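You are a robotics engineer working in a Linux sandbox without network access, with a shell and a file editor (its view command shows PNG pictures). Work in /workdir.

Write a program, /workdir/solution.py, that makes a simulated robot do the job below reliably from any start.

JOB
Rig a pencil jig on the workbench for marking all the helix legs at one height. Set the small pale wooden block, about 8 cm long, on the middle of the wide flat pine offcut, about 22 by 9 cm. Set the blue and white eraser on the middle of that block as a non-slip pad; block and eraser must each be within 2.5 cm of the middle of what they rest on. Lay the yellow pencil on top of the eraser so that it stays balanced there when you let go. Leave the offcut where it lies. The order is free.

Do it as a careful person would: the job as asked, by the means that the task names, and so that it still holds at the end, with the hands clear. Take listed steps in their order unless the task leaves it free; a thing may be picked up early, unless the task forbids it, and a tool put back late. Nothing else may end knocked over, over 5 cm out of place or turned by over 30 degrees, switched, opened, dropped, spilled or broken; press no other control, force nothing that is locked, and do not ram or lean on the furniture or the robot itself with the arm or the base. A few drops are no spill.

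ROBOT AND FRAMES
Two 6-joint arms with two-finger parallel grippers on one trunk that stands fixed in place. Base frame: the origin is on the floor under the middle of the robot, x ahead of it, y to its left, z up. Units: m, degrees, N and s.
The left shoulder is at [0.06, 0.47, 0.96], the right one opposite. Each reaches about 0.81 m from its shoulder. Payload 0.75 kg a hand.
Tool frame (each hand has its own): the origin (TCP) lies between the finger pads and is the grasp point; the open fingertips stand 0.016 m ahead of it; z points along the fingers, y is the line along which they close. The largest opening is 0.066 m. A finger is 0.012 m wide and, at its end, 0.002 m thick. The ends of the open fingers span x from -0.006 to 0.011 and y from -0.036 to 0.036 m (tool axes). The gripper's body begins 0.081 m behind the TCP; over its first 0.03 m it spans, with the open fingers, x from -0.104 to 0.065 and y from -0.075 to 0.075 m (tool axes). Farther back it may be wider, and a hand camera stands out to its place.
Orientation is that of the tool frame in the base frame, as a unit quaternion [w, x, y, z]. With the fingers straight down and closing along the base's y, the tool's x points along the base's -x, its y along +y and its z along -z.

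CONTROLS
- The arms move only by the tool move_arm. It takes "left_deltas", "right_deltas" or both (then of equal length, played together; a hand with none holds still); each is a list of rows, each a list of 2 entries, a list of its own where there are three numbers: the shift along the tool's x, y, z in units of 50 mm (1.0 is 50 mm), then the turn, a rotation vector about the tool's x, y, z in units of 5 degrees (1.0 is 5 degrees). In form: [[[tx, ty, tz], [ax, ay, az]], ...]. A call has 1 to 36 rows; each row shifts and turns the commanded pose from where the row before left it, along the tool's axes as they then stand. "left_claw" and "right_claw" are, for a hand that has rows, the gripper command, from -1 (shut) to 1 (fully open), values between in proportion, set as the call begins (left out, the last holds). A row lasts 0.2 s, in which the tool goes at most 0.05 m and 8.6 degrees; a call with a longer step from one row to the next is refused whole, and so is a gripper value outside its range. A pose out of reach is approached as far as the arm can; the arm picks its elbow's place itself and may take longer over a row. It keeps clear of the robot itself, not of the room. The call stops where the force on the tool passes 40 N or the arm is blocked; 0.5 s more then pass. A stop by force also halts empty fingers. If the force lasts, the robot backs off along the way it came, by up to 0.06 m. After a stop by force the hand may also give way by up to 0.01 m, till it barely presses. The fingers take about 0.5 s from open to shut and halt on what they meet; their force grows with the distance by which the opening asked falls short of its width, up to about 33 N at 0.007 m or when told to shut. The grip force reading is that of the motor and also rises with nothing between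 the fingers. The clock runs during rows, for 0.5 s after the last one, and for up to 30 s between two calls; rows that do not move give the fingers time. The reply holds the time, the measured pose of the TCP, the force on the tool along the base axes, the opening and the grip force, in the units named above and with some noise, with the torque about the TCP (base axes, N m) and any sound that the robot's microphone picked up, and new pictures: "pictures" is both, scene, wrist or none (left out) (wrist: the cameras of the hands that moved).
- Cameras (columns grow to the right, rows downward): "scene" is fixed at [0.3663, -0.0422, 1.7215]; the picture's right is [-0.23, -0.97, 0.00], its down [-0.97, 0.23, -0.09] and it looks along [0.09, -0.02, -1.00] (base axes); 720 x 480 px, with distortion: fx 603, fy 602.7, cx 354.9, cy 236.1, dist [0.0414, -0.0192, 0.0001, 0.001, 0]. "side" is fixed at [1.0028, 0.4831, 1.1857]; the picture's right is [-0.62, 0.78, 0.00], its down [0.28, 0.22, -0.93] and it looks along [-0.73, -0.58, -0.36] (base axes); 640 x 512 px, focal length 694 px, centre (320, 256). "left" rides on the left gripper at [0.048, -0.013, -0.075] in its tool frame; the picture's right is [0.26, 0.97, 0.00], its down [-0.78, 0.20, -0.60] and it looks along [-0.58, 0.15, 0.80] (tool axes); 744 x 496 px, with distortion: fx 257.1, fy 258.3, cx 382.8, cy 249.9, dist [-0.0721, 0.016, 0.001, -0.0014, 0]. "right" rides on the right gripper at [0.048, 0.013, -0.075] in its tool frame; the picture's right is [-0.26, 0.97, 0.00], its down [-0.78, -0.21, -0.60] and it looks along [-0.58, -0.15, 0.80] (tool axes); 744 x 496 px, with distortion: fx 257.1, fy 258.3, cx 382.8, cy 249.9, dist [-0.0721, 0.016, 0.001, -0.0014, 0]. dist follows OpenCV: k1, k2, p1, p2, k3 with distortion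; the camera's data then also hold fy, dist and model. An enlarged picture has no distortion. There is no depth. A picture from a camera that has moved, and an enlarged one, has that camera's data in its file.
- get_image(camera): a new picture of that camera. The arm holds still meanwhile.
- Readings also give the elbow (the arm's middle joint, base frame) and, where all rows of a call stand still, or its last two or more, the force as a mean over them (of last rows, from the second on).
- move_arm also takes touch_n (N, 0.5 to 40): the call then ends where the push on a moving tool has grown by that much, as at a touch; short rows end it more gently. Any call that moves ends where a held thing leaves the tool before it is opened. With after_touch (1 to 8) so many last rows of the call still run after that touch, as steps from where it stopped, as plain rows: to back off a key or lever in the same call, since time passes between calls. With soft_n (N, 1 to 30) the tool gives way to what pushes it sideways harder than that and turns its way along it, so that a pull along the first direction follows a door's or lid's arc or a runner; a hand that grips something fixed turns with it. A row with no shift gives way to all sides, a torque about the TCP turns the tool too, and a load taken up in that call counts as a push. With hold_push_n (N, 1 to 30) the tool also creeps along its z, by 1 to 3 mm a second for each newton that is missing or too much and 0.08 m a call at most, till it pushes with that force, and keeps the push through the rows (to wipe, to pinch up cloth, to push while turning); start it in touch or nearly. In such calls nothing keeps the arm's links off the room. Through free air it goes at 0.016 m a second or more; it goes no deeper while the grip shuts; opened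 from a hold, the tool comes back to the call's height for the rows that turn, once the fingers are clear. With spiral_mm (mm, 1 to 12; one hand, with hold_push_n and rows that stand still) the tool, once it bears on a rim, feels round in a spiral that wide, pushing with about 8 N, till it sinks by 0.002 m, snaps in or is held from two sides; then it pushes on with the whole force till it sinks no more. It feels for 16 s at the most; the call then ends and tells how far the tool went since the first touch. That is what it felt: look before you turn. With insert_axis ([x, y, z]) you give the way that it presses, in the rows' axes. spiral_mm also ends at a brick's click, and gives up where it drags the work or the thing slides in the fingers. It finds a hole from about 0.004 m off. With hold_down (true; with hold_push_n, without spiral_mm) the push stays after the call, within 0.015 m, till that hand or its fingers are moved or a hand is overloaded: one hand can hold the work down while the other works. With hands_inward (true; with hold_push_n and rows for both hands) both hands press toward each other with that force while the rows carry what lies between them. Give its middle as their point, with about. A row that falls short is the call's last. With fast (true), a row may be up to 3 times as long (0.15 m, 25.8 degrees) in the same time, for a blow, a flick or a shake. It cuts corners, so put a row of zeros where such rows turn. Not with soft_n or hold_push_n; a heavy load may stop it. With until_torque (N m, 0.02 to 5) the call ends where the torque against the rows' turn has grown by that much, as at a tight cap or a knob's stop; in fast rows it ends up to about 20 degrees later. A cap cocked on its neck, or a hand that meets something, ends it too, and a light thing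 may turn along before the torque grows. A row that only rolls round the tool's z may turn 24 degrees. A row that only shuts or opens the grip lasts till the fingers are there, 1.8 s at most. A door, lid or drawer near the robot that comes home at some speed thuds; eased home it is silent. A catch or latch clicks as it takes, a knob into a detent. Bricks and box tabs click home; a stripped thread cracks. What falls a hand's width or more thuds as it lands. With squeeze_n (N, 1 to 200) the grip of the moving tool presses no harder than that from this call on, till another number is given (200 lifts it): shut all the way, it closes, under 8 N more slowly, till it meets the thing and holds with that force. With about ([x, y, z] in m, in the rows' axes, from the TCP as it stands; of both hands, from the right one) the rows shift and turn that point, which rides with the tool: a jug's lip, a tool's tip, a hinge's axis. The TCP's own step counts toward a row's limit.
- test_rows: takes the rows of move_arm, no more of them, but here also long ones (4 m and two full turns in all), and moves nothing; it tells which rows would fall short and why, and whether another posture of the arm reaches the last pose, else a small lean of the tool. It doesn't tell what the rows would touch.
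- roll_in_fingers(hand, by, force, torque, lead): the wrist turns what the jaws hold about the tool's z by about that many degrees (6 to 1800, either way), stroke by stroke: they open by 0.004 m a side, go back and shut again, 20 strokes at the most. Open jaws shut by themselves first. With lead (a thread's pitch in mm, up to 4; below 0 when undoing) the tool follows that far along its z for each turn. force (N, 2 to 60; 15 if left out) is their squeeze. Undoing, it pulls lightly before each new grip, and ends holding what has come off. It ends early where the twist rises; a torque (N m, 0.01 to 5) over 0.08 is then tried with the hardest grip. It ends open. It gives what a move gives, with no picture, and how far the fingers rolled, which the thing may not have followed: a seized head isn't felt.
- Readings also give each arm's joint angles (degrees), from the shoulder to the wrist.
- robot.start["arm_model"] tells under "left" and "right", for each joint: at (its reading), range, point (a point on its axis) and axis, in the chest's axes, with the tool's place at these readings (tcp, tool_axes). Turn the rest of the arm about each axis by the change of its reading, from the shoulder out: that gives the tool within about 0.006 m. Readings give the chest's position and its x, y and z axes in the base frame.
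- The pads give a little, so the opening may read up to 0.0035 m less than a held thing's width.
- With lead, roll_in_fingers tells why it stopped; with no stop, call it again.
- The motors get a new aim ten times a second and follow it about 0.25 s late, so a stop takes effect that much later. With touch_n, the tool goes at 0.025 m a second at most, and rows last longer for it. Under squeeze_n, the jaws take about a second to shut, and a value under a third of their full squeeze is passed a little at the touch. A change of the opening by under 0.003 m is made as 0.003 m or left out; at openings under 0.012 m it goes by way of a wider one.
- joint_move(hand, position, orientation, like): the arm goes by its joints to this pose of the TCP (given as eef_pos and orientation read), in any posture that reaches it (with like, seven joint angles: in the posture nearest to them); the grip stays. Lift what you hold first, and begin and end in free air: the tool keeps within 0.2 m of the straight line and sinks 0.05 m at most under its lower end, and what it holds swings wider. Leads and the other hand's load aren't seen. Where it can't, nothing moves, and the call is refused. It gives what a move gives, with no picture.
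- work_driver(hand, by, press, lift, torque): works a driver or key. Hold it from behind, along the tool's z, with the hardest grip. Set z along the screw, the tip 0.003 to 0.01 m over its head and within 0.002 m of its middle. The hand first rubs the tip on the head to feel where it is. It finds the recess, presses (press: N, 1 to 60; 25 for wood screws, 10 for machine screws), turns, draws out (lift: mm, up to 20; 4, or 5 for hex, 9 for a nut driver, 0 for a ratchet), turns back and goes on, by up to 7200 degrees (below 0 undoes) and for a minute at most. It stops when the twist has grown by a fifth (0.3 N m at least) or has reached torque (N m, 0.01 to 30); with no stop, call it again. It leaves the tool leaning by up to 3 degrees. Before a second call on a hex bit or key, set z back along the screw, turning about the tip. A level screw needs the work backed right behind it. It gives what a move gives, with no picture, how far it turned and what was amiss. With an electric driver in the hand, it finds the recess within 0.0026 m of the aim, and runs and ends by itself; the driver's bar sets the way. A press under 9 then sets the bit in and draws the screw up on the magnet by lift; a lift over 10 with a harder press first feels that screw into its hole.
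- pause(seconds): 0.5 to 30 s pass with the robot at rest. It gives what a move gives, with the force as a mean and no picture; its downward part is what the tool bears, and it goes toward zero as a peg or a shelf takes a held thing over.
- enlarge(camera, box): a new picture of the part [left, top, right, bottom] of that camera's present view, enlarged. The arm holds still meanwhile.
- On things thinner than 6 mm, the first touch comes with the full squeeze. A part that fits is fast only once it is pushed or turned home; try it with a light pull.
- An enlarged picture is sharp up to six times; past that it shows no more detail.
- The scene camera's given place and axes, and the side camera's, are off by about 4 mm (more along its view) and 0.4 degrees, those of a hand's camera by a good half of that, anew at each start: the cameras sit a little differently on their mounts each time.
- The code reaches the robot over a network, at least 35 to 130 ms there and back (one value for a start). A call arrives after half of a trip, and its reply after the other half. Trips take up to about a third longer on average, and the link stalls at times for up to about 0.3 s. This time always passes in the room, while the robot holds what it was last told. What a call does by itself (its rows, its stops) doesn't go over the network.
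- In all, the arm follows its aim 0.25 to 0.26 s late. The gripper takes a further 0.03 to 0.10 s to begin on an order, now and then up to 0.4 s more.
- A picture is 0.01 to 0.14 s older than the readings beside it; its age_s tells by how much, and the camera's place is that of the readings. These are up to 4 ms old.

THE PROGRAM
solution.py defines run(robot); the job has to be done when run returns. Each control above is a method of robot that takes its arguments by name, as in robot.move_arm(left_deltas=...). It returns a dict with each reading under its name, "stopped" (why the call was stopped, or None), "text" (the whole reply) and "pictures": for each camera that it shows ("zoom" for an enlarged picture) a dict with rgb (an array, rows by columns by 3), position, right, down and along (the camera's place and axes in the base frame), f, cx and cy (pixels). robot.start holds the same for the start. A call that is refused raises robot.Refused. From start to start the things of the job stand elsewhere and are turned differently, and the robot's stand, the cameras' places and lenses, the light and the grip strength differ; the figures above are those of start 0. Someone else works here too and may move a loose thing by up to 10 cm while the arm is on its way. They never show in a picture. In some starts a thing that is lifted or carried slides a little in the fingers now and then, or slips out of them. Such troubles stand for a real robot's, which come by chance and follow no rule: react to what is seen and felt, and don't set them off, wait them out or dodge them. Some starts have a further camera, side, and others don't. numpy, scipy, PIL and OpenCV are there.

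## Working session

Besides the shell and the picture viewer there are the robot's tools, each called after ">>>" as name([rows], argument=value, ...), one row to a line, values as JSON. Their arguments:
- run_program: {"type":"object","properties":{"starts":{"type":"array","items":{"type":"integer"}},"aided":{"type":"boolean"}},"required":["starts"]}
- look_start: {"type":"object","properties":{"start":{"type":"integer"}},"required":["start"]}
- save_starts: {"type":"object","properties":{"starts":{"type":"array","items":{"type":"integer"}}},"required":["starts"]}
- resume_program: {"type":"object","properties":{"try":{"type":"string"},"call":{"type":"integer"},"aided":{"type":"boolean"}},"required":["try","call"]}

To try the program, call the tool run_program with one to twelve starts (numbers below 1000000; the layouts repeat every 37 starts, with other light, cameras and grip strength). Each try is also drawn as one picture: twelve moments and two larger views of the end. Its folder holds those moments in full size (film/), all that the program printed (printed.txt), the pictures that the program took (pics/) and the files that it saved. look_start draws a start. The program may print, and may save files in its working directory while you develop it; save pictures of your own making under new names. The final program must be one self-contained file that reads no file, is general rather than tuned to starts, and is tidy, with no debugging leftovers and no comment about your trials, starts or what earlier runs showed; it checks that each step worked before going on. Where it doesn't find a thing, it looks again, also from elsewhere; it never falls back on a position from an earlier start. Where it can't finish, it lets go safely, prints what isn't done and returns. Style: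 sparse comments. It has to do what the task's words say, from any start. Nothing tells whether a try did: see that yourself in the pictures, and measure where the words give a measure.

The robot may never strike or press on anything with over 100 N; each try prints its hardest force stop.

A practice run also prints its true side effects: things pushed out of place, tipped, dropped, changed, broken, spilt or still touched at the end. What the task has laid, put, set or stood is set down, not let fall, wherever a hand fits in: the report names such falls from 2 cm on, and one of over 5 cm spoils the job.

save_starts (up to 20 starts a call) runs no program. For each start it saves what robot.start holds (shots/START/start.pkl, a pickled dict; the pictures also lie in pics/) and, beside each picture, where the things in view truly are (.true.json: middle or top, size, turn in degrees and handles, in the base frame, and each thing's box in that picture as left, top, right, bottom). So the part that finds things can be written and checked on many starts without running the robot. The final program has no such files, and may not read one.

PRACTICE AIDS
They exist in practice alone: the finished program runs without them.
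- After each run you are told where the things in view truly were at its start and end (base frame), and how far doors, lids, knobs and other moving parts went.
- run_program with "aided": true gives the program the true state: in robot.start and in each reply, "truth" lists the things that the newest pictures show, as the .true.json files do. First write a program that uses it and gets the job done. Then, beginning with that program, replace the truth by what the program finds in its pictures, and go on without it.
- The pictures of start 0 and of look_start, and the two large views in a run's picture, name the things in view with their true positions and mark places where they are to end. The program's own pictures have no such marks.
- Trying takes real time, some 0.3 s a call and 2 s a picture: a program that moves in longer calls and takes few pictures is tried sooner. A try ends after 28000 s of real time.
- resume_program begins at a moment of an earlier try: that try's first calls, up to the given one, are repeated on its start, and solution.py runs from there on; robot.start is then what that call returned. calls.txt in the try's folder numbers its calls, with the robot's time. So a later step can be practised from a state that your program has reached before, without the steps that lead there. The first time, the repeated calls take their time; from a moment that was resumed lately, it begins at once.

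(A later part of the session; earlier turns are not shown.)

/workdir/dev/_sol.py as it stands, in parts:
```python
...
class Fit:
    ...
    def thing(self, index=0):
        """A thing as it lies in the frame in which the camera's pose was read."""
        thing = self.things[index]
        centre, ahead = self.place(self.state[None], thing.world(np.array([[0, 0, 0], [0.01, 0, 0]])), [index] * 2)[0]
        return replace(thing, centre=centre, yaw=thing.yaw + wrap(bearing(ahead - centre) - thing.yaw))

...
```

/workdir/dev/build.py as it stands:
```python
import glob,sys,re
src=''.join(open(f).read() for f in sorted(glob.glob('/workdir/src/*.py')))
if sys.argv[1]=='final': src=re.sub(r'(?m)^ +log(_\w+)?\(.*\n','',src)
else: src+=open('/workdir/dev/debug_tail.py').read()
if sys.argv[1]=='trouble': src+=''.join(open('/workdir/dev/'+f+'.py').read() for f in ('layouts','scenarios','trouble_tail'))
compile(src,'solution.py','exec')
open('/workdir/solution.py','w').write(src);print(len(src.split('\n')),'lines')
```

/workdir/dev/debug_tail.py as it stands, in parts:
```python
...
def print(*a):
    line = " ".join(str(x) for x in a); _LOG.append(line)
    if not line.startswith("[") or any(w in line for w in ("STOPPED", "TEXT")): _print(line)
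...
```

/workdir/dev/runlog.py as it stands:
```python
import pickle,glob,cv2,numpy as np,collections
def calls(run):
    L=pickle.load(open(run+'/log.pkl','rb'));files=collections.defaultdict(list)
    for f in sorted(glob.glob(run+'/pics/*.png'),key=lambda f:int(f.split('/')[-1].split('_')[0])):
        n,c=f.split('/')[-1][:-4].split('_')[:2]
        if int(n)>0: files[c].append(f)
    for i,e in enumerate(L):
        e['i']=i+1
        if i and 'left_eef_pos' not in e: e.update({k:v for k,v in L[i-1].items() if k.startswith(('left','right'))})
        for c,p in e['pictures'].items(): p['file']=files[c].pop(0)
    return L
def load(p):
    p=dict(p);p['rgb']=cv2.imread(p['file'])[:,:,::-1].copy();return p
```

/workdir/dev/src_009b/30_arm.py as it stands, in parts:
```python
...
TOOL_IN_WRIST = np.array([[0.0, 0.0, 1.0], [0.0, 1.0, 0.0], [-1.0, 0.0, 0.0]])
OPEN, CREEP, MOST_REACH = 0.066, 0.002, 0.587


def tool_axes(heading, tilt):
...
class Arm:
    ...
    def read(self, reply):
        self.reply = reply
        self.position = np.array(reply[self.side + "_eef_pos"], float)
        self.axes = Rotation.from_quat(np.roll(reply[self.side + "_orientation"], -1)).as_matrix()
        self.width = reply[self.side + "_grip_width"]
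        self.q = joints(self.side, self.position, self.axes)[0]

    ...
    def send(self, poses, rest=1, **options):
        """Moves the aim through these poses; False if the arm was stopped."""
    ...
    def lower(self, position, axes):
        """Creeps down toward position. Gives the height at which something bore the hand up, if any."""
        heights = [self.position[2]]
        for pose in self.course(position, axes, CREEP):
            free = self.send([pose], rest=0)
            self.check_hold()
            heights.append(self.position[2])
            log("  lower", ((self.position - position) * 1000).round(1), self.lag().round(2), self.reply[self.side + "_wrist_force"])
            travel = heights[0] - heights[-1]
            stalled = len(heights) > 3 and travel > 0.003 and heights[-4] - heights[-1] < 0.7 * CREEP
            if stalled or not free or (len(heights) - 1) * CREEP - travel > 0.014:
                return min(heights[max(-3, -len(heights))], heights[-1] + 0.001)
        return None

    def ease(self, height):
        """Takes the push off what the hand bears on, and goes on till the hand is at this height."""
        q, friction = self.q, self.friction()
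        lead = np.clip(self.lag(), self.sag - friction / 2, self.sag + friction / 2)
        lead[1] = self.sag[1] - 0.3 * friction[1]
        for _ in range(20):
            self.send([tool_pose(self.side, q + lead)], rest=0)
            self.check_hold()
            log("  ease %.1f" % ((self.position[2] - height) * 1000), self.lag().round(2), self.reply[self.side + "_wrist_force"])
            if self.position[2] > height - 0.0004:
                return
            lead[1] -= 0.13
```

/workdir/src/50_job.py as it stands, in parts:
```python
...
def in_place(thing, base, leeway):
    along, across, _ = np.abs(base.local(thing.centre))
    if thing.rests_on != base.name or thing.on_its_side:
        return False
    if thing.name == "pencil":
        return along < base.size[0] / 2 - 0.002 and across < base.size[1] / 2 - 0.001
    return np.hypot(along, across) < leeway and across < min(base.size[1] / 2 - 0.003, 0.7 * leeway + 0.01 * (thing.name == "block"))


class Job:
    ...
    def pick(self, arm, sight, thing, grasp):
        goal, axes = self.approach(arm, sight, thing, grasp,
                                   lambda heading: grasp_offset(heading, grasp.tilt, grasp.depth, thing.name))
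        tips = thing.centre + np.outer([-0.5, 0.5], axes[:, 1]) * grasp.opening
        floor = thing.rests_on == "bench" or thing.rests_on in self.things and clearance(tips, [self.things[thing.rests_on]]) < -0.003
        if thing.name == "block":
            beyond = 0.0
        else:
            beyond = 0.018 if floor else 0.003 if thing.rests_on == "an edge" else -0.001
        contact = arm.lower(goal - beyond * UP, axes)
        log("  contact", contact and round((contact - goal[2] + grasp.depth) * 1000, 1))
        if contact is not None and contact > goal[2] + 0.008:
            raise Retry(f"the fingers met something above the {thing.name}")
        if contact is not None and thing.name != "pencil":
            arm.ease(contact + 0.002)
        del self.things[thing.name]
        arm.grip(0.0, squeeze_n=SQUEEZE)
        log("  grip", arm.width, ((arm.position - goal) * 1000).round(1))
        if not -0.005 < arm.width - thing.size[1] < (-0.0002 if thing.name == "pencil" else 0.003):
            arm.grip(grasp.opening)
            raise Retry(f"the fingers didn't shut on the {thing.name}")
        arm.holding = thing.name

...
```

```bash
cd /workdir; sed -n '/^\[102 .*PLAN/,/^\[143 /p' runs/009_start29/log.txt | grep -v "try\|find\|guess" | cut -c1-200; echo; grep -B14 -A1 "^\[189 .*grip" runs/008_start22/log.txt | cut -c1-200; grep -B14 -A1 "^\[143 .*grip" runs/008_start19/log.txt | cut -c1-200
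```

```text
[176 235] LOOK pencil rot [-0.1 -0.2 -0.2] t [ 3.7  0.2 -0.2] off 0.70 blo 0.53 era 0.55 pen 0.64 
[177 237]   go left err [-0.8 -1.3 -1.5] reach 0.511 lag [ 0.25  0.72 -0.65  0.92 -0.26 -0.49] sag [-0.12 -0.18 -0.46  0.85  0.23 -0.53] [-16.2, 11.8, 3.7] 0.0352
[178 237] LOOK pencil rot [-0.2 -0.4 -0.6] t [ 3.6  0.7 -0.4] off 0.75 blo nan era nan pen 0.61 
[179 239]   go left err [ 1.2 -0.9  0. ] reach 0.508 lag [ 0.29  0.49  0.83  1.36 -0.74 -0.7 ] sag [ 0.09 -0.34 -0.33  0.8  -0.09 -0.43] [5.1, -3.9, 4.5] 0.0352
[180 239] LOOK pencil rot [-0.2 -0.6 -0.8] t [ 3.8  0.7 -1. ] off 0.75 blo nan era nan pen 0.56 
[181 241]   go left err [-0.1  0.3 -2.4] reach 0.507 lag [ 0.26  0.45  0.66  1.   -0.46 -0.49] sag [ 0.13 -0.57  0.43  1.21 -0.57 -0.58] [1.7, -3.2, 4.9] 0.0352
[182 241] LOOK pencil rot [-0.2 -0.8 -0.8] t [ 4.4  0.4 -1.6] off 0.75 blo nan era nan pen 0.57 
[183 242]   lower [-1.3  0.7 22. ] [ 0.25  0.35  0.54  1.25 -0.57 -0.63] [-5.4, 3.4, 4.1]
[184 243]   lower [-1.6  1.1 20. ] [ 0.23  0.37  0.45  1.46 -0.68 -0.89] [-8.0, 3.9, 4.1]
[185 244]   lower [-2.   1.5 18. ] [ 0.26  0.35  0.4   1.59 -0.94 -1.08] [-11.8, 8.6, 4.7]
[186 245]   lower [-1.7  1.3 18. ] [ 0.26  0.51  0.42  1.83 -1.08 -1.43] [-17.9, 9.9, 7.0]
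[187 245]   lower [-0.3 -0.9 17.8] [ 0.23  0.67  0.24  1.5  -0.29 -1.3 ] [-7.5, 3.0, 5.4]
[188 246]   lower [ 0.2 -1.2 17.7] [ 0.2   0.87  0.14  1.54 -0.17 -1.27] [-4.5, 2.1, 5.0]
[188 246]   contact 0.5
[189 249]   grip 0.0067 [ 1.7 -2.1 -0.5]
[190 252]   go left err [ 0.9  1.  -1.3] reach 0.520 lag [ 0.1  -1.98 -0.17  0.78  0.06 -0.41] sag [ 0.11 -0.68  0.33  0.99 -0.4  -0.45] [-2.7, 2.5, -9.2] 0.0067
[130 163] LOOK pencil rot [-1.1 -0.7  1.2] t [-4.8  0.5  2.9] off nan blo nan era nan pen 0.54 
[131 165]   go right err [ 0.5  1.1 -4.7] reach 0.573 lag [-0.08  0.31  1.07  0.54 -0.53 -0.23] sag [ 0.03 -0.26 -0.06  0.24 -0.36  0.36] [5.5, 7.0, 4.0] 0.0359
[132 165] LOOK pencil rot [ 0.3 -1.1  1.8] t [-4.9 -4.4  2.6] off nan blo nan era nan pen 0.61 
[133 166]   go right err [ 0.4 -0.9  0.3] reach 0.569 lag [-0.13 -1.87  0.53  0.58 -0.03 -0.27] sag [-0.02 -0.75  0.67  0.51 -0.36 -0.11] [19.9, 25.6, -7.2] 0.0359
[134 166] LOOK pencil rot [ 0.5 -1.3  1.8] t [-3.4 -5.   2.1] off nan blo nan era nan pen 0.61 
[135 168]   lower [-1.5 -1.3 25.7] [-0.09  0.79  0.3   0.58 -0.72 -0.24] [-15.5, -20.6, 3.3]
[136 168]   lower [-1. -1. 25.] [-0.11  0.87  0.15  0.76 -0.56 -0.39] [-10.1, -13.9, 6.0]
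[137 169]   lower [-0.7 -0.4 24. ] [-0.12  0.88  0.11  0.62 -0.41 -0.34] [-9.3, -12.2, 5.0]
[138 170]   lower [-0.4  0.1 23.7] [-0.18  1.02  0.    0.97 -0.24 -0.77] [-5.2, -5.6, 5.3]
[139 171]   lower [-1.  -0.4 18.6] [-0.17  0.81 -0.16  0.69 -0.17 -0.49] [-16.8, -20.2, 6.0]
[140 172]   lower [-1.   0.3 18.2] [-0.18  0.79  0.19  0.69 -0.61 -0.42] [-13.4, -14.7, 3.9]
[141 172]   lower [-0.9  0.5 18.1] [-0.21  0.97  0.12  0.86 -0.6  -0.6 ] [-11.8, -12.4, 5.4]
[142 173]   lower [-0.3  0.5 18. ] [-0.15  1.17 -0.01  0.63 -0.48 -0.42] [-13.1, -14.3, 5.9]
[142 173]   contact 0.7
[143 176]   grip 0.0061 [0.2 2.6 0.9]
[144 179]   go right err [-0.4 -1.6 -1.1] reach 0.579 lag [-0.14 -1.72 -0.6   0.23  0.09  0.14] sag [ 0.01 -0.59  0.34  0.46 -0.06 -0.15] [-1.0, -1.4, -9.1] 0.0061
```

```bash
cd /workdir; grep -B16 -A3 "^\[119 .*grip" runs/009_start29/log.txt | cut -c1-200;  grep -B16 -A1 "^\[143 .*grip" runs/009_start29/log.txt | cut -c1-200; python - <<'EOF'
import sys;sys.path.insert(0,'dev')
from runlog import *
L=calls('/workdir/runs/009_start29')
for e in L[108:124]: print(e['i'],e['left_eef_pos'],e['left_grip_width'],[ (t['centre'],t['yaw']) for t in e.get('truth',[]) if t['name']=='pencil' and t['size'][0]>.17] if e['pictures'] else '')
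EOF
```

```text
[105 138]   go left err [ 0.  -1.9  5.3] reach 0.572 lag [-0.18  0.38  0.1   0.88  0.11 -0.27] sag [ 0.  -0.7  0.   0.   0.   0. ] [-20.2, 19.5, -1.6] 0.036
[106 138] LOOK pencil rot [ 0.3  1.3 -1.4] t [-2.4  1.4  0.7] off nan blo nan era nan pen 0.62 
[107 140]   go left err [-0.5  1.  -3.2] reach 0.562 lag [ 0.17  0.22  1.2   0.93 -0.87 -0.5 ] sag [-0.02 -0.48  0.3   0.73 -0.03 -0.23] [2.3, -3.4, 6.1] 0.036
[108 140] LOOK pencil rot [ 1.8  2.1 -1.1] t [ 0.2 -2.8  0.8] off nan blo nan era nan pen 0.61 
[109 142]   go left err [-0.   0.3 -2. ] reach 0.565 lag [ 0.07  0.44  0.12  1.1  -0.46 -0.69] sag [ 0.01 -0.81  0.8   0.78 -0.7  -0.38] [-18.7, 14.7, 4.1] 0.036
[110 142] LOOK pencil rot [ 2.4  1.7 -1.3] t [ 0.6 -4.   0.4] off nan blo nan era nan pen 0.56 
[111 144]   go left err [-0.1 -0.5 -0.5] reach 0.567 lag [-0.12  0.42  0.09  1.08 -0.49 -0.91] sag [-0.05 -0.81  0.52  0.95 -0.45 -0.57] [-18.4, 16.5, 4.9] 0.036
[112 144] LOOK pencil rot [ 2.6  1.4 -1.4] t [ 1.1 -4.2  0.1] off nan blo nan era nan pen 0.45 
[113 145]   lower [-1.1 -0.  26.1] [-0.11  0.45  0.16  1.13 -0.59 -1.  ] [-18.2, 15.8, 4.6]
[114 146]   lower [-0.6 -0.8 23.9] [-0.07  0.21  0.59  1.23 -0.74 -1.17] [-18.7, 16.1, 5.2]
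[115 146]   lower [-0.6 -0.9 21.2] [-0.02  0.05  0.74  1.19 -0.86 -1.19] [-18.9, 14.8, 5.0]
[116 147]   lower [-0.1 -1.1 20. ] [-0.05  0.1   0.82  1.29 -0.8  -1.31] [-14.2, 11.4, 5.4]
[117 148]   lower [ 0.9 -2.5 20.3] [-0.02  0.33  0.71  1.09 -0.4  -0.54] [-0.4, -0.9, 4.9]
[118 149]   lower [ 1.1 -2.6 19.8] [ 0.01  0.5   0.6   1.   -0.37 -0.63] [-0.8, 0.1, 4.8]
[118 149]   contact 2.5
[119 151] STOPPED stopped in row 2 (left hand): the held thing left the tool; the commanded pose is now the measured one
[119 151]   grip 0.0 [ 3.  -2.1  2.8]
Trouble: the fingers didn't shut on the pencil.
[121 155]   go left err [-0.5 -0.1 -6.1] reach 0.582 lag [-0.05 -2.64  0.14  1.   -0.3  -0.75] sag [-0.04 -0.83  0.49  0.94 -0.37 -0.79] [-0.1, 0.5, -8.1] 0.036
[122 160]   go left err [-4.3  0.7  2.1] reach 0.337 lag [-0.05 -1.18  0.06  0.68 -0.01 -0.01] sag [-0.04 -1.37  0.52  1.06 -0.43 -0.84] [11.4, 0.9, 0.4] 0.036
[128 173]   go left err [-0.9 -0.1 -1.1] reach 0.552 lag [ 0.1   0.48  0.22  0.97 -0.21 -0.43] sag [-0.12 -0.77  0.02  0.86 -0.05 -0.58] [1.8, -3.8, 5.8] 0.036
[129 173] LOOK pencil rot [ 0.9  2.  -0.4] t [ 1.8 -0.1  1.4] off 0.48 blo nan era nan pen 0.62 
[130 175]   go left err [-0.4  0.4 -1.1] reach 0.555 lag [ 0.13  0.21 -0.06  1.3  -0.8  -0.99] sag [-0.06 -0.77 -0.1   0.84 -0.05 -0.42] [-18.2, 12.9, 4.1] 0.036
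[131 175] LOOK pencil rot [ 1.   1.2 -0.4] t [ 0.8 -2.1  1.2] off nan blo nan era nan pen 0.59 
[132 177]   go left err [ 0.1 -1.1 -0.2] reach 0.557 lag [-0.02  0.18 -0.07  1.08 -0.79 -0.78] sag [-0.03 -0.94  0.16  1.15 -0.63 -0.87] [-17.2, 14.8, 4.8] 0.036
[133 177] LOOK pencil rot [ 1.2  0.5 -0.3] t [ 0.9 -2.5  0.9] off nan blo nan era nan pen 0.55 
[134 178]   lower [-0.2 -1.4 25.7] [ 0.03  0.1   0.2   1.26 -0.78 -0.93] [-14.4, 11.4, 4.8]
[135 179]   lower [-0.  -1.8 24.5] [ 0.03  0.28 -0.06  1.13 -0.45 -0.82] [-14.0, 11.1, 4.8]
[136 180]   lower [ 0.1 -1.6 21.5] [ 0.03  0.13  0.05  1.19 -0.5  -1.01] [-15.6, 12.3, 5.2]
[137 180]   lower [ 0.3 -1.7 20.1] [ 0.05  0.11  0.19  1.27 -0.63 -1.02] [-14.1, 11.2, 4.8]
[138 181]   lower [ 0.3 -1.7 18.6] [ 0.06  0.21  0.09  1.25 -0.59 -1.12] [-15.1, 11.3, 4.9]
[139 182]   lower [ 0.3 -1.7 16.5] [ 0.09  0.17  0.13  1.25 -0.64 -1.01] [-13.9, 11.3, 5.9]
[140 183]   lower [ 0.8 -2.  15.8] [ 0.1   0.31  0.    0.99 -0.45 -0.89] [-9.8, 7.5, 4.8]
[141 184]   lower [ 1.2 -2.1 15.6] [ 0.11  0.41  0.13  1.07 -0.59 -1.07] [-18.5, 13.7, 8.9]
[142 184]   lower [ 1.7 -2.5 15.6] [ 0.14  0.58  0.09  0.9  -0.53 -0.96] [-12.6, 8.0, 9.0]
[142 184]   contact -1.7
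[143 187]   grip 0.0064 [ 2.6 -2.3 -3.5]
[144 190]   go left err [ 1.3  0.4 -2.5] reach 0.568 lag [-0.03 -2.4  -0.6   0.35  0.3   0.15] sag [ 0.03 -1.03  0.27  1.02 -0.62 -0.74] [0.0, 0.3, -8.7] 0.0064
109 [0.6234, 0.1626, 0.8429] 0.036 
110 [0.6234, 0.1626, 0.8429] 0.036 [([0.636, 0.159, 0.803], -155.0)]
111 [0.625, 0.1601, 0.8294] 0.036 
112 [0.625, 0.1601, 0.8294] 0.036 [([0.636, 0.159, 0.803], -155.0)]
113 [0.6252, 0.16, 0.8278] 0.036 
114 [0.6257, 0.1592, 0.8256] 0.036 
115 [0.6257, 0.1591, 0.8229] 0.036 
116 [0.6262, 0.1589, 0.8217] 0.036 
117 [0.6272, 0.1575, 0.822] 0.036 
118 [0.6274, 0.1574, 0.8215] 0.036 
119 [0.6293, 0.1579, 0.8225] 0.0 
120 [0.6292, 0.1576, 0.8226] 0.036 
121 [0.6287, 0.1575, 0.9439] 0.036 
122 [0.3257, 0.5207, 1.0021] 0.036 
123 [0.3257, 0.5207, 1.0021] 0.036 [([0.638, 0.154, 0.803], -154.0)]
124 [0.3257, 0.5207, 1.0021] 0.036 [([0.638, 0.154, 0.803], -154.0)]
```

```bash
cd /workdir; python - <<'EOF'
p='src/30_arm.py';s=open(p).read()
s=s.replace('''        self.width = reply[self.side + "_grip_width"]
''','''        self.width, self.push = reply[self.side + "_grip_width"], reply[self.side + "_wrist_force"][2]
''')
s=s.replace('''            travel = heights[0] - heights[-1]
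            stalled = len(heights) > 3 and travel > 0.003 and heights[-4] - heights[-1] < 0.7 * CREEP
''','''            travel, steps = heights[0] - heights[-1], 3 if self.push > FRICTION_N else 5
            stalled = len(heights) > steps and travel > 0.003 and heights[-1 - steps] - heights[-1] < 0.7 * CREEP
''')
s=s.replace('''    def ease(self, height):''','''    def relieve(self):
        """Takes most of the push off what the hand bears on, without lifting it."""
        self.send([(self.aim[0] + np.clip((self.push - FRICTION_N) / 1400, 0, 3 * CREEP) * UP, self.aim[1])])

    def ease(self, height):''')
s=s.replace('''OPEN, CREEP, MOST_REACH = 0.066, 0.002, 0.587
''','''OPEN, CREEP, MOST_REACH = 0.066, 0.002, 0.587
FRICTION_N = 7.5
''')
open(p,'w').write(s)
p='src/50_job.py';s=open(p).read()
s=s.replace('''        if contact is not None and thing.name != "pencil":
            arm.ease(contact + 0.002)
''','''        if thing.name == "pencil":
            arm.relieve()
        elif contact is not None:
            arm.ease(contact + 0.002)
''')
open(p,'w').write(s)
EOF
cat > dev/scenarios.py <<'EOF'
_SCENARIOS = {
 0: [('block', 'near', (0, 40, 12))],
 1: [('block', 'near', (45, 10, 30))],
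 2: [('block', 'carry', 0.3), ('eraser', 'near', (0, -20, 6))],
 3: [('eraser', 'near', (40, 0, 10))],
 4: [('pencil', 'near', (0, -14, 8))],
 5: [('eraser', 'near', (0, 19, 6)), ('pencil', 'carry', 0.85)],
 6: [('pencil', 'near', (-50, 4, 12))],
 7: [('eraser', 'carry', 0.9)],
 29: [], 23: [],
}
EOF
python dev/build.py trouble
```

```text
1396 lines
```

>>> run_program(starts=[37,38,39,40,41,42,43,44,66,60], aided=true)

```text
start 37: the program ran to its end; ended at 361 s after 288 calls; force stops 0; side effects: none; picture: runs/014_start37/film.png
truly, at the start (base frame, m): riser block middle [0.606, -0.089, 0.819], turned 0.0 degrees; pine offcut middle [0.52, 0.04, 0.809], turned 0.0 degrees; eraser middle [0.558, -0.21, 0.806], turned 0.0 degrees; pencil middle [0.48, 0.195, 0.803], turned -130.0 degrees
truly, at the end (base frame, m): riser block middle [0.527, 0.03, 0.838], turned -33.0 degrees; pine offcut middle [0.52, 0.04, 0.809], turned 0.0 degrees; eraser middle [0.523, 0.017, 0.863], turned 147.0 degrees; pencil middle [0.52, 0.015, 0.872], turned 131.0 degrees; tape measure middle [0.74, 0.57, 0.833], turned 70.0 degrees
truly, parts that move: first batten screw turns from 0 (shut) to 1800 (open) degrees: -0 at the start, -0 to -0 on the way, -0 at the end; second batten screw turns from 0 (shut) to 1800 (open) degrees: 1440 at the start, 1440 to 1440 on the way, 1440 at the end; second screw shank slides from 0 (shut) to 14 (open) mm: 11.2 at the start, 11.2 to 11.2 on the way, 11.2 at the end; third screw shank slides from 0 (shut) to 14 (open) mm: 11.2 at the start, 11.2 to 11.2 on the way, 11.2 at the end
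Trouble: forced drop of the block.
The jig is rigged.

start 38: the program ran to its end; ended at 492 s after 367 calls; force stops 0; side effects: none; picture: runs/014_start38/film.png
truly, at the start (base frame, m): riser block middle [0.637, -0.212, 0.819], turned 0.0 degrees; pine offcut middle [0.586, -0.05, 0.809], turned -2.0 degrees; eraser middle [0.468, -0.215, 0.806], turned 0.0 degrees; pencil middle [0.542, 0.143, 0.803], turned 146.0 degrees
truly, at the end (base frame, m): riser block middle [0.593, -0.048, 0.838], turned 18.0 degrees; pine offcut middle [0.586, -0.049, 0.809], turned -2.0 degrees; eraser middle [0.588, -0.047, 0.863], turned 34.0 degrees; pencil middle [0.592, -0.049, 0.872], turned 35.0 degrees
truly, parts that move: first batten screw turns from 0 (shut) to 1800 (open) degrees: -0 at the start, -0 to -0 on the way, -0 at the end; second batten screw turns from 0 (shut) to 1800 (open) degrees: 1440 at the start, 1440 to 1440 on the way, 1440 at the end; second screw shank slides from 0 (shut) to 14 (open) mm: 11.2 at the start, 11.2 to 11.2 on the way, 11.2 at the end
Trouble: forced drop of the block.
Trouble: the pencil isn't where it should be.
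Trouble: there is no way to get at the pencil.
Trouble: the pencil isn't where it should be.
Trouble: there is no way to get at the pencil.
Trouble: the fingers met something above the pencil.
Trouble: the fingers met something above the pencil.
The jig is rigged.

start 39: the program ran to its end; ended at 670 s after 435 calls; force stops 0; side effects: none; picture: runs/014_start39/film.png
truly, at the start (base frame, m): riser block middle [0.504, -0.068, 0.819], turned 0.0 degrees; pine offcut middle [0.522, 0.103, 0.809], turned 40.0 degrees; eraser middle [0.598, -0.257, 0.806], turned 0.0 degrees; pencil middle [0.471, 0.292, 0.803], turned -158.0 degrees
truly, at the end (base frame, m): riser block middle [0.529, 0.107, 0.838], turned -170.0 degrees; pine offcut middle [0.522, 0.103, 0.809], turned 40.0 degrees; eraser middle [0.562, 0.016, 0.811], turned -125.0 degrees; pencil middle [0.471, 0.292, 0.803], turned -158.0 degrees
truly, parts that move: first batten screw turns from 0 (shut) to 1800 (open) degrees: -0 at the start, -0 to -0 on the way, -0 at the end; second batten screw turns from 0 (shut) to 1800 (open) degrees: 1440 at the start, 1440 to 1440 on the way, 1440 at the end; second screw shank slides from 0 (shut) to 14 (open) mm: 11.2 at the start, 11.2 to 11.2 on the way, 11.2 at the end
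Trouble: forced drop of the block.
Trouble: the eraser isn't where it should be.
Trouble: forced drop of the eraser.
Not done, or not seen to be done: eraser on the block, pencil on the eraser.

start 40: the program ran to its end; ended at 282 s after 224 calls; force stops 0; side effects: none; picture: runs/014_start40/film.png
truly, at the start (base frame, m): riser block middle [0.652, -0.134, 0.819], turned 0.0 degrees; pine offcut middle [0.492, 0.03, 0.809], turned 3.0 degrees; eraser middle [0.476, -0.057, 0.806], turned 0.0 degrees; pencil middle [0.472, 0.193, 0.803], turned 111.0 degrees
truly, at the end (base frame, m): riser block middle [0.49, 0.029, 0.838], turned 85.0 degrees; pine offcut middle [0.492, 0.03, 0.809], turned 3.0 degrees; eraser middle [0.495, 0.032, 0.863], turned 102.0 degrees; pencil middle [0.494, 0.036, 0.872], turned 103.0 degrees
truly, parts that move: first batten screw turns from 0 (shut) to 1800 (open) degrees: -0 at the start, -0 to -0 on the way, -0 at the end; second screw shank slides from 0 (shut) to 14 (open) mm: 11.2 at the start, 11.2 to 11.2 on the way, 11.2 at the end
[82 101] STOPPED stopped in row 7 (right hand): the held thing left the tool; the commanded pose is now the measured one
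Trouble: the eraser isn't in the fingers.
Trouble: forced drop of the eraser.
The jig is rigged.

start 41: the program ran to its end; ended at 218 s after 182 calls; force stops 0; side effects: none; picture: runs/014_start41/film.png
truly, at the start (base frame, m): riser block middle [0.497, -0.006, 0.819], turned 0.0 degrees; pine offcut middle [0.527, 0.151, 0.809], turned -9.0 degrees; eraser middle [0.443, 0.042, 0.806], turned 0.0 degrees; pencil middle [0.548, 0.317, 0.803], turned 149.0 degrees
truly, at the end (base frame, m): riser block middle [0.53, 0.142, 0.838], turned -18.0 degrees; pine offcut middle [0.527, 0.151, 0.809], turned -9.0 degrees; eraser middle [0.529, 0.132, 0.863], turned -27.0 degrees; pencil middle [0.524, 0.129, 0.872], turned 145.0 degrees
Trouble: forced drop of the pencil.
The jig is rigged.

start 42: the program ran to its end; ended at 330 s after 270 calls; force stops 0; side effects: none; picture: runs/014_start42/film.png
truly, at the start (base frame, m): riser block middle [0.48, -0.013, 0.819], turned 0.0 degrees; pine offcut middle [0.554, 0.188, 0.809], turned -96.0 degrees; eraser middle [0.566, -0.217, 0.806], turned 0.0 degrees; pencil middle [0.448, 0.237, 0.803], turned -79.0 degrees
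truly, at the end (base frame, m): riser block middle [0.557, 0.18, 0.838], turned -44.0 degrees; pine offcut middle [0.553, 0.185, 0.809], turned -95.0 degrees; eraser middle [0.559, 0.177, 0.863], turned 143.0 degrees; pencil middle [0.557, 0.176, 0.872], turned -38.0 degrees
truly, parts that move: first batten screw turns from 0 (shut) to 1800 (open) degrees: -0 at the start, -0 to -0 on the way, -0 at the end; second batten screw turns from 0 (shut) to 1800 (open) degrees: 1440 at the start, 1440 to 1440 on the way, 1440 at the end
Trouble: forced drop of the eraser.
Trouble: forced drop of the pencil.
The jig is rigged.

start 43: the program ran to its end; ended at 371 s after 283 calls; force stops 0; side effects: none; picture: runs/014_start43/film.png
truly, at the start (base frame, m): riser block middle [0.499, 0.108, 0.819], turned 0.0 degrees; pine offcut middle [0.518, 0.217, 0.809], turned 3.0 degrees; eraser middle [0.503, -0.139, 0.806], turned 0.0 degrees; pencil middle [0.474, 0.334, 0.803], turned 0.0 degrees
truly, at the end (base frame, m): riser block middle [0.524, 0.211, 0.838], turned -15.0 degrees; pine offcut middle [0.518, 0.217, 0.809], turned 3.0 degrees; eraser middle [0.525, 0.205, 0.863], turned 155.0 degrees; pencil middle [0.527, 0.201, 0.872], turned -23.0 degrees
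truly, parts that move: second batten screw turns from 0 (shut) to 1800 (open) degrees: 1440 at the start, 1440 to 1440 on the way, 1440 at the end; third batten screw turns from 0 (shut) to 1800 (open) degrees: 1440 at the start, 1440 to 1440 on the way, 1440 at the end; second screw shank slides from 0 (shut) to 14 (open) mm: 11.2 at the start, 11.2 to 11.2 on the way, 11.2 at the end
Trouble: forced drop of the pencil.
The jig is rigged.

start 44: the program ran to its end; ended at 310 s after 244 calls; force stops 0; side effects: none; picture: runs/014_start44/film.png
truly, at the start (base frame, m): riser block middle [0.522, -0.01, 0.819], turned 0.0 degrees; pine offcut middle [0.519, 0.155, 0.809], turned 11.0 degrees; eraser middle [0.488, -0.079, 0.806], turned 0.0 degrees; pencil middle [0.558, 0.368, 0.803], turned 2.0 degrees
truly, at the end (base frame, m): riser block middle [0.524, 0.151, 0.838], turned 24.0 degrees; pine offcut middle [0.519, 0.155, 0.809], turned 11.0 degrees; eraser middle [0.529, 0.149, 0.863], turned -156.0 degrees; pencil middle [0.532, 0.15, 0.872], turned 25.0 degrees
truly, parts that move: second batten screw turns from 0 (shut) to 1800 (open) degrees: 1440 at the start, 1440 to 1440 on the way, 1440 at the end; third batten screw turns from 0 (shut) to 1800 (open) degrees: 1440 at the start, 1440 to 1440 on the way, 1440 at the end
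Trouble: the eraser isn't where it should be.
[90 120] STOPPED stopped in row 9 (right hand): the held thing left the tool; the commanded pose is now the measured one
Trouble: the eraser isn't in the fingers.
Trouble: forced drop of the eraser.
The jig is rigged.

start 66: the program ran to its end; ended at 195 s after 150 calls; force stops 0; side effects: none; picture: runs/014_start66/film.png
truly, at the start (base frame, m): riser block middle [0.546, -0.163, 0.819], turned 0.0 degrees; pine offcut middle [0.57, -0.01, 0.809], turned 0.0 degrees; eraser middle [0.68, -0.121, 0.806], turned 0.0 degrees; pencil middle [0.636, 0.159, 0.803], turned -155.0 degrees
truly, at the end (base frame, m): riser block middle [0.572, -0.006, 0.838], turned 40.0 degrees; pine offcut middle [0.57, -0.01, 0.809], turned 0.0 degrees; eraser middle [0.573, -0.004, 0.863], turned 46.0 degrees; pencil middle [0.568, -0.005, 0.872], turned 102.0 degrees
truly, parts that move: third batten screw turns from 0 (shut) to 1800 (open) degrees: 1440 at the start, 1440 to 1440 on the way, 1440 at the end; first batten screw turns from 0 (shut) to 1800 (open) degrees: -0 at the start, -0 to -0 on the way, -0 at the end; second batten screw turns from 0 (shut) to 1800 (open) degrees: 1440 at the start, 1440 to 1440 on the way, 1440 at the end; second screw shank slides from 0 (shut) to 14 (open) mm: 11.2 at the start, 11.2 to 11.2 on the way, 11.2 at the end
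Trouble: the eraser isn't where it should be.
The jig is rigged.

start 60: the program ran to its end; ended at 190 s after 156 calls; force stops 0; side effects: none; picture: runs/014_start60/film.png
truly, at the start (base frame, m): riser block middle [0.494, -0.005, 0.819], turned 0.0 degrees; pine offcut middle [0.531, 0.166, 0.809], turned 173.0 degrees; eraser middle [0.592, -0.008, 0.806], turned 0.0 degrees; pencil middle [0.495, 0.326, 0.803], turned -120.0 degrees; sanding block middle [0.74, -0.77, 0.815], turned 10.0 degrees
truly, at the end (base frame, m): riser block middle [0.532, 0.165, 0.838], turned -13.0 degrees; pine offcut middle [0.531, 0.166, 0.809], turned 173.0 degrees; eraser middle [0.537, 0.165, 0.863], turned -6.0 degrees; pencil middle [0.535, 0.166, 0.872], turned 174.0 degrees
The jig is rigged.
```

```bash
cd /workdir; for s in 37 41; do echo == $s; grep -E "SURVEY|PLAN|Trouble|PLACED|LOOK|release|SLIDE|FORCED" runs/014_start$s/log.txt | cut -c1-250; done
```

```text
== 37
[3 7] SURVEY offcut [0.529 0.046 0.81 ] 0 on bench [9, 6, 1] | block [ 0.616 -0.083  0.819] 0 on bench [10, 6, 0] | eraser [ 0.569 -0.204  0.806] 1 on bench [11, 6, 0] | pencil [0.489 0.202 0.804] 51 on bench [9, 7, 1]
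[3 7] PLAN block right heading 5 skew 5 tilt 46 0.066 -> [0.5293 0.0456 0.819 ] 30.0 True cross 30
[6 15] LOOK block rot [-2.9  2.2  0.9] t [-7.4 -2.8  1.4] off nan era 0.61 pen nan blo 0.62 
[8 17] LOOK block rot [-2.9  0.1  0.8] t [-11.8  -3.4   0.1] off 0.64 era 0.68 pen nan blo 0.60 
[10 19] LOOK block rot [-2.9 -0.4  0.6] t [-11.9  -3.2  -0.3] off 0.66 era 0.69 pen nan blo 0.65 
[12 22] LOOK block rot [-2.1 -0.9  0.3] t [-10.1  -4.5   0.6] off 0.72 era 0.65 pen nan blo 0.67 
[22 33] LOOK offcut rot [-1.7 -0.4  1.7] t [-7.6 -5.5 -0.5] off 0.69 era nan pen 0.64 held [  8.2   1.2 -10.3] [0.076 0.038 0.038]
[24 35] LOOK offcut rot [-1.7 -0.5  1.7] t [-7.9 -5.7 -0.7] off nan era nan pen 0.64 held [ 7.4  1.7 -9.8] [0.076 0.038 0.038]
[25 37] FORCED ('block', 'near', (0, 40, 12))
Trouble: forced drop of the block.
[32 50] SURVEY offcut [0.529 0.046 0.81 ] 0 on bench [9, 6, 1] | block [0.513 0.075 0.838] 24 on offcut [9, 6, 0] | eraser [ 0.568 -0.204  0.806] 1 on bench [10, 6, 0] | pencil [0.489 0.202 0.804] 51 on bench [9, 7, 1]
[32 50] PLAN block left heading 14 skew -10 tilt 31 0.066 -> [0.5294 0.0456 0.819 ] -30.0 True cross -30
[35 59] LOOK block rot [-4.3 -1.8  0.9] t [-11.2 -20.9  -0.3] off 0.71 era nan pen 0.59 blo 0.61 
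[37 62] LOOK block rot [-4.2 -2.7  0.8] t [-13.3 -21.2  -1.7] off 0.71 era nan pen 0.61 blo 0.57 
[39 64] LOOK block rot [-4.3 -2.6  0.8] t [-13.6 -21.2  -1.8] off 0.70 era nan pen 0.62 blo 0.50 
[41 66] LOOK block rot [-4.2 -2.7  0.6] t [-14.3 -21.   -1.6] off 0.68 era nan pen 0.62 blo 0.49 
[50 77] LOOK offcut rot [-4.5 -1.4  1.7] t [ -9.9 -17.3   3. ] off 0.71 era nan pen nan held [ 5.6 11.5 -8.5] [0.076 0.038 0.038]
[52 80] LOOK offcut rot [-4.7 -1.3  1.7] t [ -9.9 -17.6   2.6] off 0.76 era nan pen nan held [ 5.2 12.1 -8.6] [0.076 0.038 0.038]
[70 95]   release [ 0.5 -1.4 -1.8]
[71 95]   true before release block [0.528, 0.031, 0.839] [0.076, 0.038, 0.038]
[73 99] PLACED block err [-8.   9.  -1.5] yaw 2.0
[77 105] SURVEY offcut [0.529 0.046 0.81 ] 0 on bench [9, 6, 1] | block [0.535 0.037 0.838] -32 on offcut [9, 6, 0] | eraser [ 0.568 -0.204  0.806] 2 on bench [10, 6, 0] | pencil [0.489 0.202 0.804] 51 on bench [9, 7, 1]
[77 105] PLAN eraser right heading 2 skew 0 tilt 25 0.056 -> [ 0.47 -0.06  0.8 ] 120.0 False cross -28
[80 114] LOOK eraser rot [-2.2  1.3  1.7] t [-11.   -3.5   2.6] off 0.67 blo nan pen nan era 0.59 
[82 117] LOOK eraser rot [-1.9  0.8  2. ] t [-12.8  -4.6   1.8] off 0.66 blo nan pen nan era 0.59 
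[84 119] LOOK eraser rot [-1.7  0.7  2.1] t [-13.   -4.6   1.5] off nan blo nan pen nan era 0.58 
[86 121] LOOK eraser rot [-1.7  0.8  2.1] t [-13.3  -4.8   1.3] off nan blo nan pen nan era 0.53 
[109 147] LOOK None rot [ 0.3 -1.1  2. ] t [-10.4  -9.6   0.8] off 0.64 blo 0.59 pen nan held [  9.2  -0.9 -17. ] [0.062 0.022 0.012]
[111 150] LOOK None rot [ 0.7 -0.7  2. ] t [-10.1  -9.3   0.9] off 0.67 blo 0.54 pen nan held [  8.6  -0.4 -17. ] [0.062 0.022 0.012]
[133 169]   release [0.3 1.2 4.6]
[134 169]   true before release eraser [0.459, -0.063, 0.811] [0.062, 0.022, 0.012]
[136 173] PLACED eraser err [ 1.6 -2.7 -5.5] yaw 3.0
[140 182] SURVEY offcut [0.529 0.046 0.81 ] 0 on bench [9, 6, 1] | block [0.535 0.037 0.838] -33 on offcut [9, 6, 0] | eraser [ 0.469 -0.058  0.806] 118 on bench [10, 5, 0] | pencil [0.49  0.202 0.804] 51 on bench [10, 7, 1]
[140 182] PLAN eraser left heading -56 skew 6 tilt 37 0.056 -> [0.5351 0.0366 0.857 ] -37.5 True cross -5
[143 190] LOOK eraser rot [-4.2 -0.1  2.1] t [-14.3 -13.7   5.2] off 0.66 blo 0.49 pen nan era 0.64 
[145 193] LOOK eraser rot [-3.9  0.1  2.7] t [-15.9 -15.6   5.2] off nan blo 0.63 pen nan era 0.56 
[147 195] LOOK eraser rot [-4.  -0.1  2.6] t [-16.5 -15.2   4.4] off nan blo 0.54 pen nan era 0.55 
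[149 197] LOOK eraser rot [-3.9 -0.1  2.7] t [-16.7 -14.9   4.3] off nan blo nan pen nan era 0.54 
[170 218] LOOK block rot [-4.7 -0.9  2.3] t [-12.6 -15.6   4.1] off 0.69 blo 0.61 pen nan held [  3.2  10.6 -22.5] [0.062 0.022 0.012]
[172 220] LOOK block rot [-4.8 -0.9  2.3] t [-13.6 -16.6   4.3] off 0.72 blo 0.47 pen nan held [  3.4  11.8 -21.4] [0.062 0.022 0.012]
[190 236]   release [-0.8 -1.2  3.9]
[191 236]   true before release eraser [0.524, 0.024, 0.864] [0.062, 0.022, 0.012]
[193 240] PLACED eraser err [ 1.7  6.9 -1.5] yaw 3.5
[197 245] SURVEY offcut [0.529 0.046 0.81 ] 0 on bench [9, 6, 1] | block [0.535 0.037 0.838] -33 on offcut [9, 6, 0] | eraser [0.533 0.029 0.863] 139 on block [9, 5, 0] | pencil [0.489 0.202 0.804] 51 on bench [9, 7, 1]
[197 245] PLAN pencil left heading 51 skew 0 tilt 31 0.036 -> [0.5331 0.029  0.869 ] -45.0 True cross -4
[200 256] LOOK pencil rot [-2.8 -6.1  1.7] t [4.2 2.3 9.6] off 0.45 blo nan era nan pen 0.41 
[202 258] LOOK pencil rot [-1.7 -6.6  2.9] t [8.6 2.8 5.9] off nan blo nan era nan pen 0.43 
[204 260] LOOK pencil rot [-1.8 -7.   2.9] t [9.2 3.8 3.4] off nan blo nan era nan pen 0.44 
[206 262] LOOK pencil rot [-2.1 -7.1  2.9] t [10.   4.6  1.5] off nan blo nan era nan pen 0.46 
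[221 281] LOOK eraser rot [-4.3 -0.3  3.4] t [-10.5 -14.5   3.4] off 0.69 blo 0.63 era 0.58 held [-32.4  11.  -17.4] [0.18  0.008 0.007]
[223 284] LOOK eraser rot [-4.  -0.6  3.8] t [-11.6 -16.1   3.2] off 0.70 blo 0.40 era 0.57 held [-32.4  12.3 -17.2] [0.18  0.008 0.007]
[224 284] SLIDE [-0.1 -3.9  0. ] q 0.25 true [-29.   -0.7  36. ]
[234 294]   release [ 1.3 -1.7  1.7]
[235 294]   true before release pencil [0.503, 0.044, 0.873] [0.18, 0.008, 0.007]
[237 298] PLACED pencil err [ 20.7 -20.7  -1. ] yaw 4.0
[241 303] SURVEY offcut [0.529 0.046 0.81 ] 0 on bench [9, 6, 1] | block [0.535 0.036 0.838] -32 on offcut [8, 5, 0] | eraser [0.535 0.027 0.863] 139 on block [9, 5, 0] | pencil [0.511 0.047 0.873] 130 on eraser [10, 4, 1]
[241 303] PLAN pencil left heading -50 skew 0 tilt 34 0.036 -> [0.5346 0.0274 0.869 ] -45.0 True cross -4
[244 313] LOOK pencil rot [-3.9 -0.6  2.6] t [-10.  -13.4   3.9] off 0.71 blo 0.34 era 0.57 pen 0.67 
[246 315] LOOK pencil rot [-4.3 -0.9  3.4] t [-12.4 -15.3   4.1] off 0.71 blo 0.50 era 0.63 pen 0.66 
[248 318] LOOK pencil rot [-4.2 -1.1  3.3] t [-12.7 -15.8   3.8] off 0.71 blo 0.45 era 0.62 pen 0.64 
[250 320] LOOK pencil rot [-4.2 -1.3  3.4] t [-12.2 -16.    3.4] off 0.68 blo 0.45 era 0.60 pen 0.62 
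[260 331] LOOK eraser rot [-2.9 -0.5  4. ] t [-13.4 -18.4   5.7] off 0.65 blo 0.56 era 0.54 held [ -0.8   9.1 -18.2] [0.18  0.008 0.007]
[262 333] LOOK eraser rot [-3.3 -0.7  5. ] t [-13.  -19.5   4.5] off 0.68 blo 0.39 era 0.58 held [ -1.    9.5 -18.2] [0.18  0.008 0.007]
[263 333] SLIDE [ 3.7 -7.9  0. ] q 0.67 true [ 0.7 -2.1 40. ]
[281 350]   release [ 1.2 -1.7 -0.8]
[282 350]   true before release pencil [0.521, 0.015, 0.874] [0.18, 0.008, 0.007]
[284 353] PLACED pencil err [ 4.2  6.7 -2. ] yaw 4.0
[288 359] SURVEY offcut [0.529 0.046 0.81 ] 0 on bench [9, 6, 1] | block [0.536 0.036 0.838] -32 on offcut [9, 6, 0] | eraser [0.533 0.022 0.863] 144 on block [10, 5, 0] | pencil [0.531 0.019 0.873] 132 on eraser [11, 4, 1]
== 41
[3 7] SURVEY offcut [0.529 0.146 0.81 ] 171 on bench [2, -5, 1] | block [ 0.499 -0.011  0.819] -0 on bench [2, -5, 0] | eraser [0.445 0.037 0.806] 360 on bench [2, -5, 0] | pencil [0.552 0.311 0.804] 149 on bench [4, -6, 1]
[3 7] PLAN block left heading -10 skew -10 tilt 37 0.066 -> [0.5294 0.1461 0.819 ] -15.0 True cross -6
[6 15] LOOK block rot [-5.4  4.   2.6] t [-6.6  6.1 -3.7] off 0.69 era nan pen 0.66 blo 0.67 
[8 18] LOOK block rot [-5.3  3.8  3.1] t [-6.2  6.4 -5.5] off 0.68 era 0.60 pen 0.63 blo 0.57 
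[10 20] LOOK block rot [-5.3  3.6  3.4] t [-6.3  7.4 -5.9] off 0.69 era 0.57 pen 0.62 blo 0.48 
[12 22] LOOK block rot [-5.3  3.6  3.6] t [-6.3  7.  -5.6] off 0.76 era 0.56 pen 0.61 blo 0.53 
[21 33] LOOK offcut rot [-5.6  2.8  4.1] t [-5.7  9.6 -1.7] off 0.76 era nan pen 0.63 held [10.8 -5.5 -4.5] [0.076 0.038 0.038]
[23 35] LOOK offcut rot [-5.6  2.6  4.5] t [-4.8 10.2 -2.2] off 0.70 era 0.71 pen 0.65 held [11.1 -5.7 -4. ] [0.076 0.038 0.038]
[40 49]   release [ 1.7  0.1 -1.4]
[41 49]   true before release block [0.528, 0.143, 0.84] [0.076, 0.038, 0.038]
[43 53] PLACED block err [-1.   8.  -2.5] yaw 3.0
[47 58] SURVEY offcut [0.529 0.146 0.81 ] 171 on bench [2, -5, 1] | block [0.531 0.139 0.838] -18 on offcut [2, -4, 0] | eraser [0.445 0.037 0.806] 361 on bench [2, -5, 0] | pencil [0.551 0.311 0.804] 149 on bench [3, -6, 1]
[47 58] PLAN eraser left heading 1 skew 0 tilt 22 0.056 -> [0.5309 0.1389 0.857 ] -22.5 True cross -4
[50 66] LOOK eraser rot [-5.3  3.6  3. ] t [-8.5  2.5 -2.8] off 0.68 blo 0.64 pen 0.66 era 0.62 
[52 69] LOOK eraser rot [-5.4  2.7  3.6] t [-9.1  3.6 -3.8] off 0.70 blo 0.67 pen 0.59 era 0.58 
[54 72] LOOK eraser rot [-5.3  3.3  3.9] t [-8.6  3.8 -3.1] off 0.75 blo 0.75 pen 0.50 era 0.58 
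[56 74] LOOK eraser rot [-5.3  3.5  4. ] t [-8.5  3.9 -3.1] off 0.74 blo 0.72 pen 0.39 era 0.56 
[70 90] LOOK block rot [-5.8  2.1  3.9] t [-5.5  5.3  1.3] off 0.75 blo 0.65 pen 0.55 held [  7.1   0.8 -19.3] [0.062 0.022 0.012]
[72 92] LOOK block rot [-5.9  1.8  4.2] t [-6.5  5.8  1.1] off 0.74 blo 0.59 pen 0.57 held [  7.6   0.5 -19.6] [0.062 0.022 0.012]
[91 108]   release [ 1.9 -1.1  3.9]
[92 108]   true before release eraser [0.528, 0.134, 0.863] [0.062, 0.022, 0.012]
[94 111] PLACED eraser err [ 0.7  9.8 -0.5] yaw 5.5
[98 116] SURVEY offcut [0.529 0.146 0.81 ] 171 on bench [2, -5, 1] | block [0.532 0.138 0.838] -18 on offcut [2, -4, 0] | eraser [0.53  0.13  0.863] -27 on block [2, -4, 0] | pencil [0.551 0.311 0.804] 149 on bench [3, -6, 1]
[98 116] PLAN pencil left heading -31 skew 0 tilt 22 0.036 -> [0.5296 0.1297 0.869 ] -30.0 True cross -3
[101 123] LOOK pencil rot [-6.1 -0.2  4. ] t [-0.4  7.7  0.9] off 0.73 blo 0.65 era nan pen 0.64 
[103 126] LOOK pencil rot [-6.4 -0.3  4.2] t [-0.4  8.3  0.2] off nan blo 0.60 era nan pen 0.64 
[105 128] LOOK pencil rot [-6.  -0.2  4.3] t [0.8 8.4 0.3] off nan blo nan era nan pen 0.61 
[107 131] LOOK pencil rot [-5.7 -0.1  4.4] t [0.7 8.4 1.1] off nan blo nan era nan pen 0.60 
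[119 145] LOOK eraser rot [-5.5  2.1  3.2] t [-5.5  4.9  2.4] off 0.72 blo 0.55 era 0.59 held [ -0.6   0.9 -17.8] [0.18  0.008 0.007]
[121 147] LOOK eraser rot [-5.6  2.   3.6] t [-5.8  5.4  1.7] off 0.72 blo 0.46 era 0.57 held [ -0.7   1.9 -17.7] [0.18  0.008 0.007]
[122 147] SLIDE [-4.8 -7.3  0. ] q 0.50 true [-6.3 -7.1 35. ]
[123 149] FORCED ('pencil', 'near', (0, -14, 8))
Trouble: forced drop of the pencil.
[129 158] SURVEY offcut [0.529 0.146 0.81 ] 171 on bench [2, -5, 1] | block [0.532 0.138 0.838] -18 on offcut [2, -4, 0] | eraser [0.53  0.13  0.863] -27 on block [2, -4, 0] | pencil [0.489 0.066 0.804] 160 on bench [4, -5, 1]
[129 158] PLAN pencil left heading -13 skew 7 tilt 16 0.036 -> [0.5296 0.1296 0.869 ] -30.0 True cross -3
[132 167] LOOK pencil rot [-4.9  2.5  3.7] t [-5.5  1.  -1.9] off 0.72 blo 0.51 era 0.55 pen 0.65 
[134 170] LOOK pencil rot [-5.4  2.8  4.2] t [-6.1  2.3 -0.8] off 0.66 blo 0.61 era 0.52 pen 0.64 
[136 172] LOOK pencil rot [-5.7  1.7  3.9] t [-6.8  2.5 -0.3] off 0.57 blo 0.63 era 0.63 pen 0.63 
[138 174] LOOK pencil rot [-5.7  1.8  4. ] t [-6.2  2.6 -0.6] off 0.65 blo 0.49 era 0.46 pen 0.62 
[150 188] LOOK eraser rot [-4.8  2.1  3.7] t [-5.3  2.6  1.8] off 0.72 blo 0.53 era 0.58 held [  1.7   2.3 -18.3] [0.18  0.008 0.007]
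[152 190] LOOK eraser rot [-5.3  2.   4. ] t [-5.8  3.8  1.7] off 0.73 blo 0.45 era 0.58 held [  2.1   2.1 -17.9] [0.18  0.008 0.007]
[153 190] SLIDE [-1.4 -5.6 -0. ] q 0.58 true [-3.2 -6.5 33. ]
[175 208]   release [ 1.7 -0.3  2.3]
[176 208]   true before release pencil [0.525, 0.131, 0.873] [0.18, 0.008, 0.007]
[178 212] PLACED pencil err [ 2.3  3.6 -1. ] yaw 5.0
[182 216] SURVEY offcut [0.529 0.146 0.81 ] 171 on bench [2, -5, 1] | block [0.532 0.138 0.838] -18 on offcut [2, -4, 0] | eraser [0.531 0.128 0.863] -26 on block [2, -4, 0] | pencil [0.527 0.124 0.873] 145 on eraser [3, -5, 1]
```

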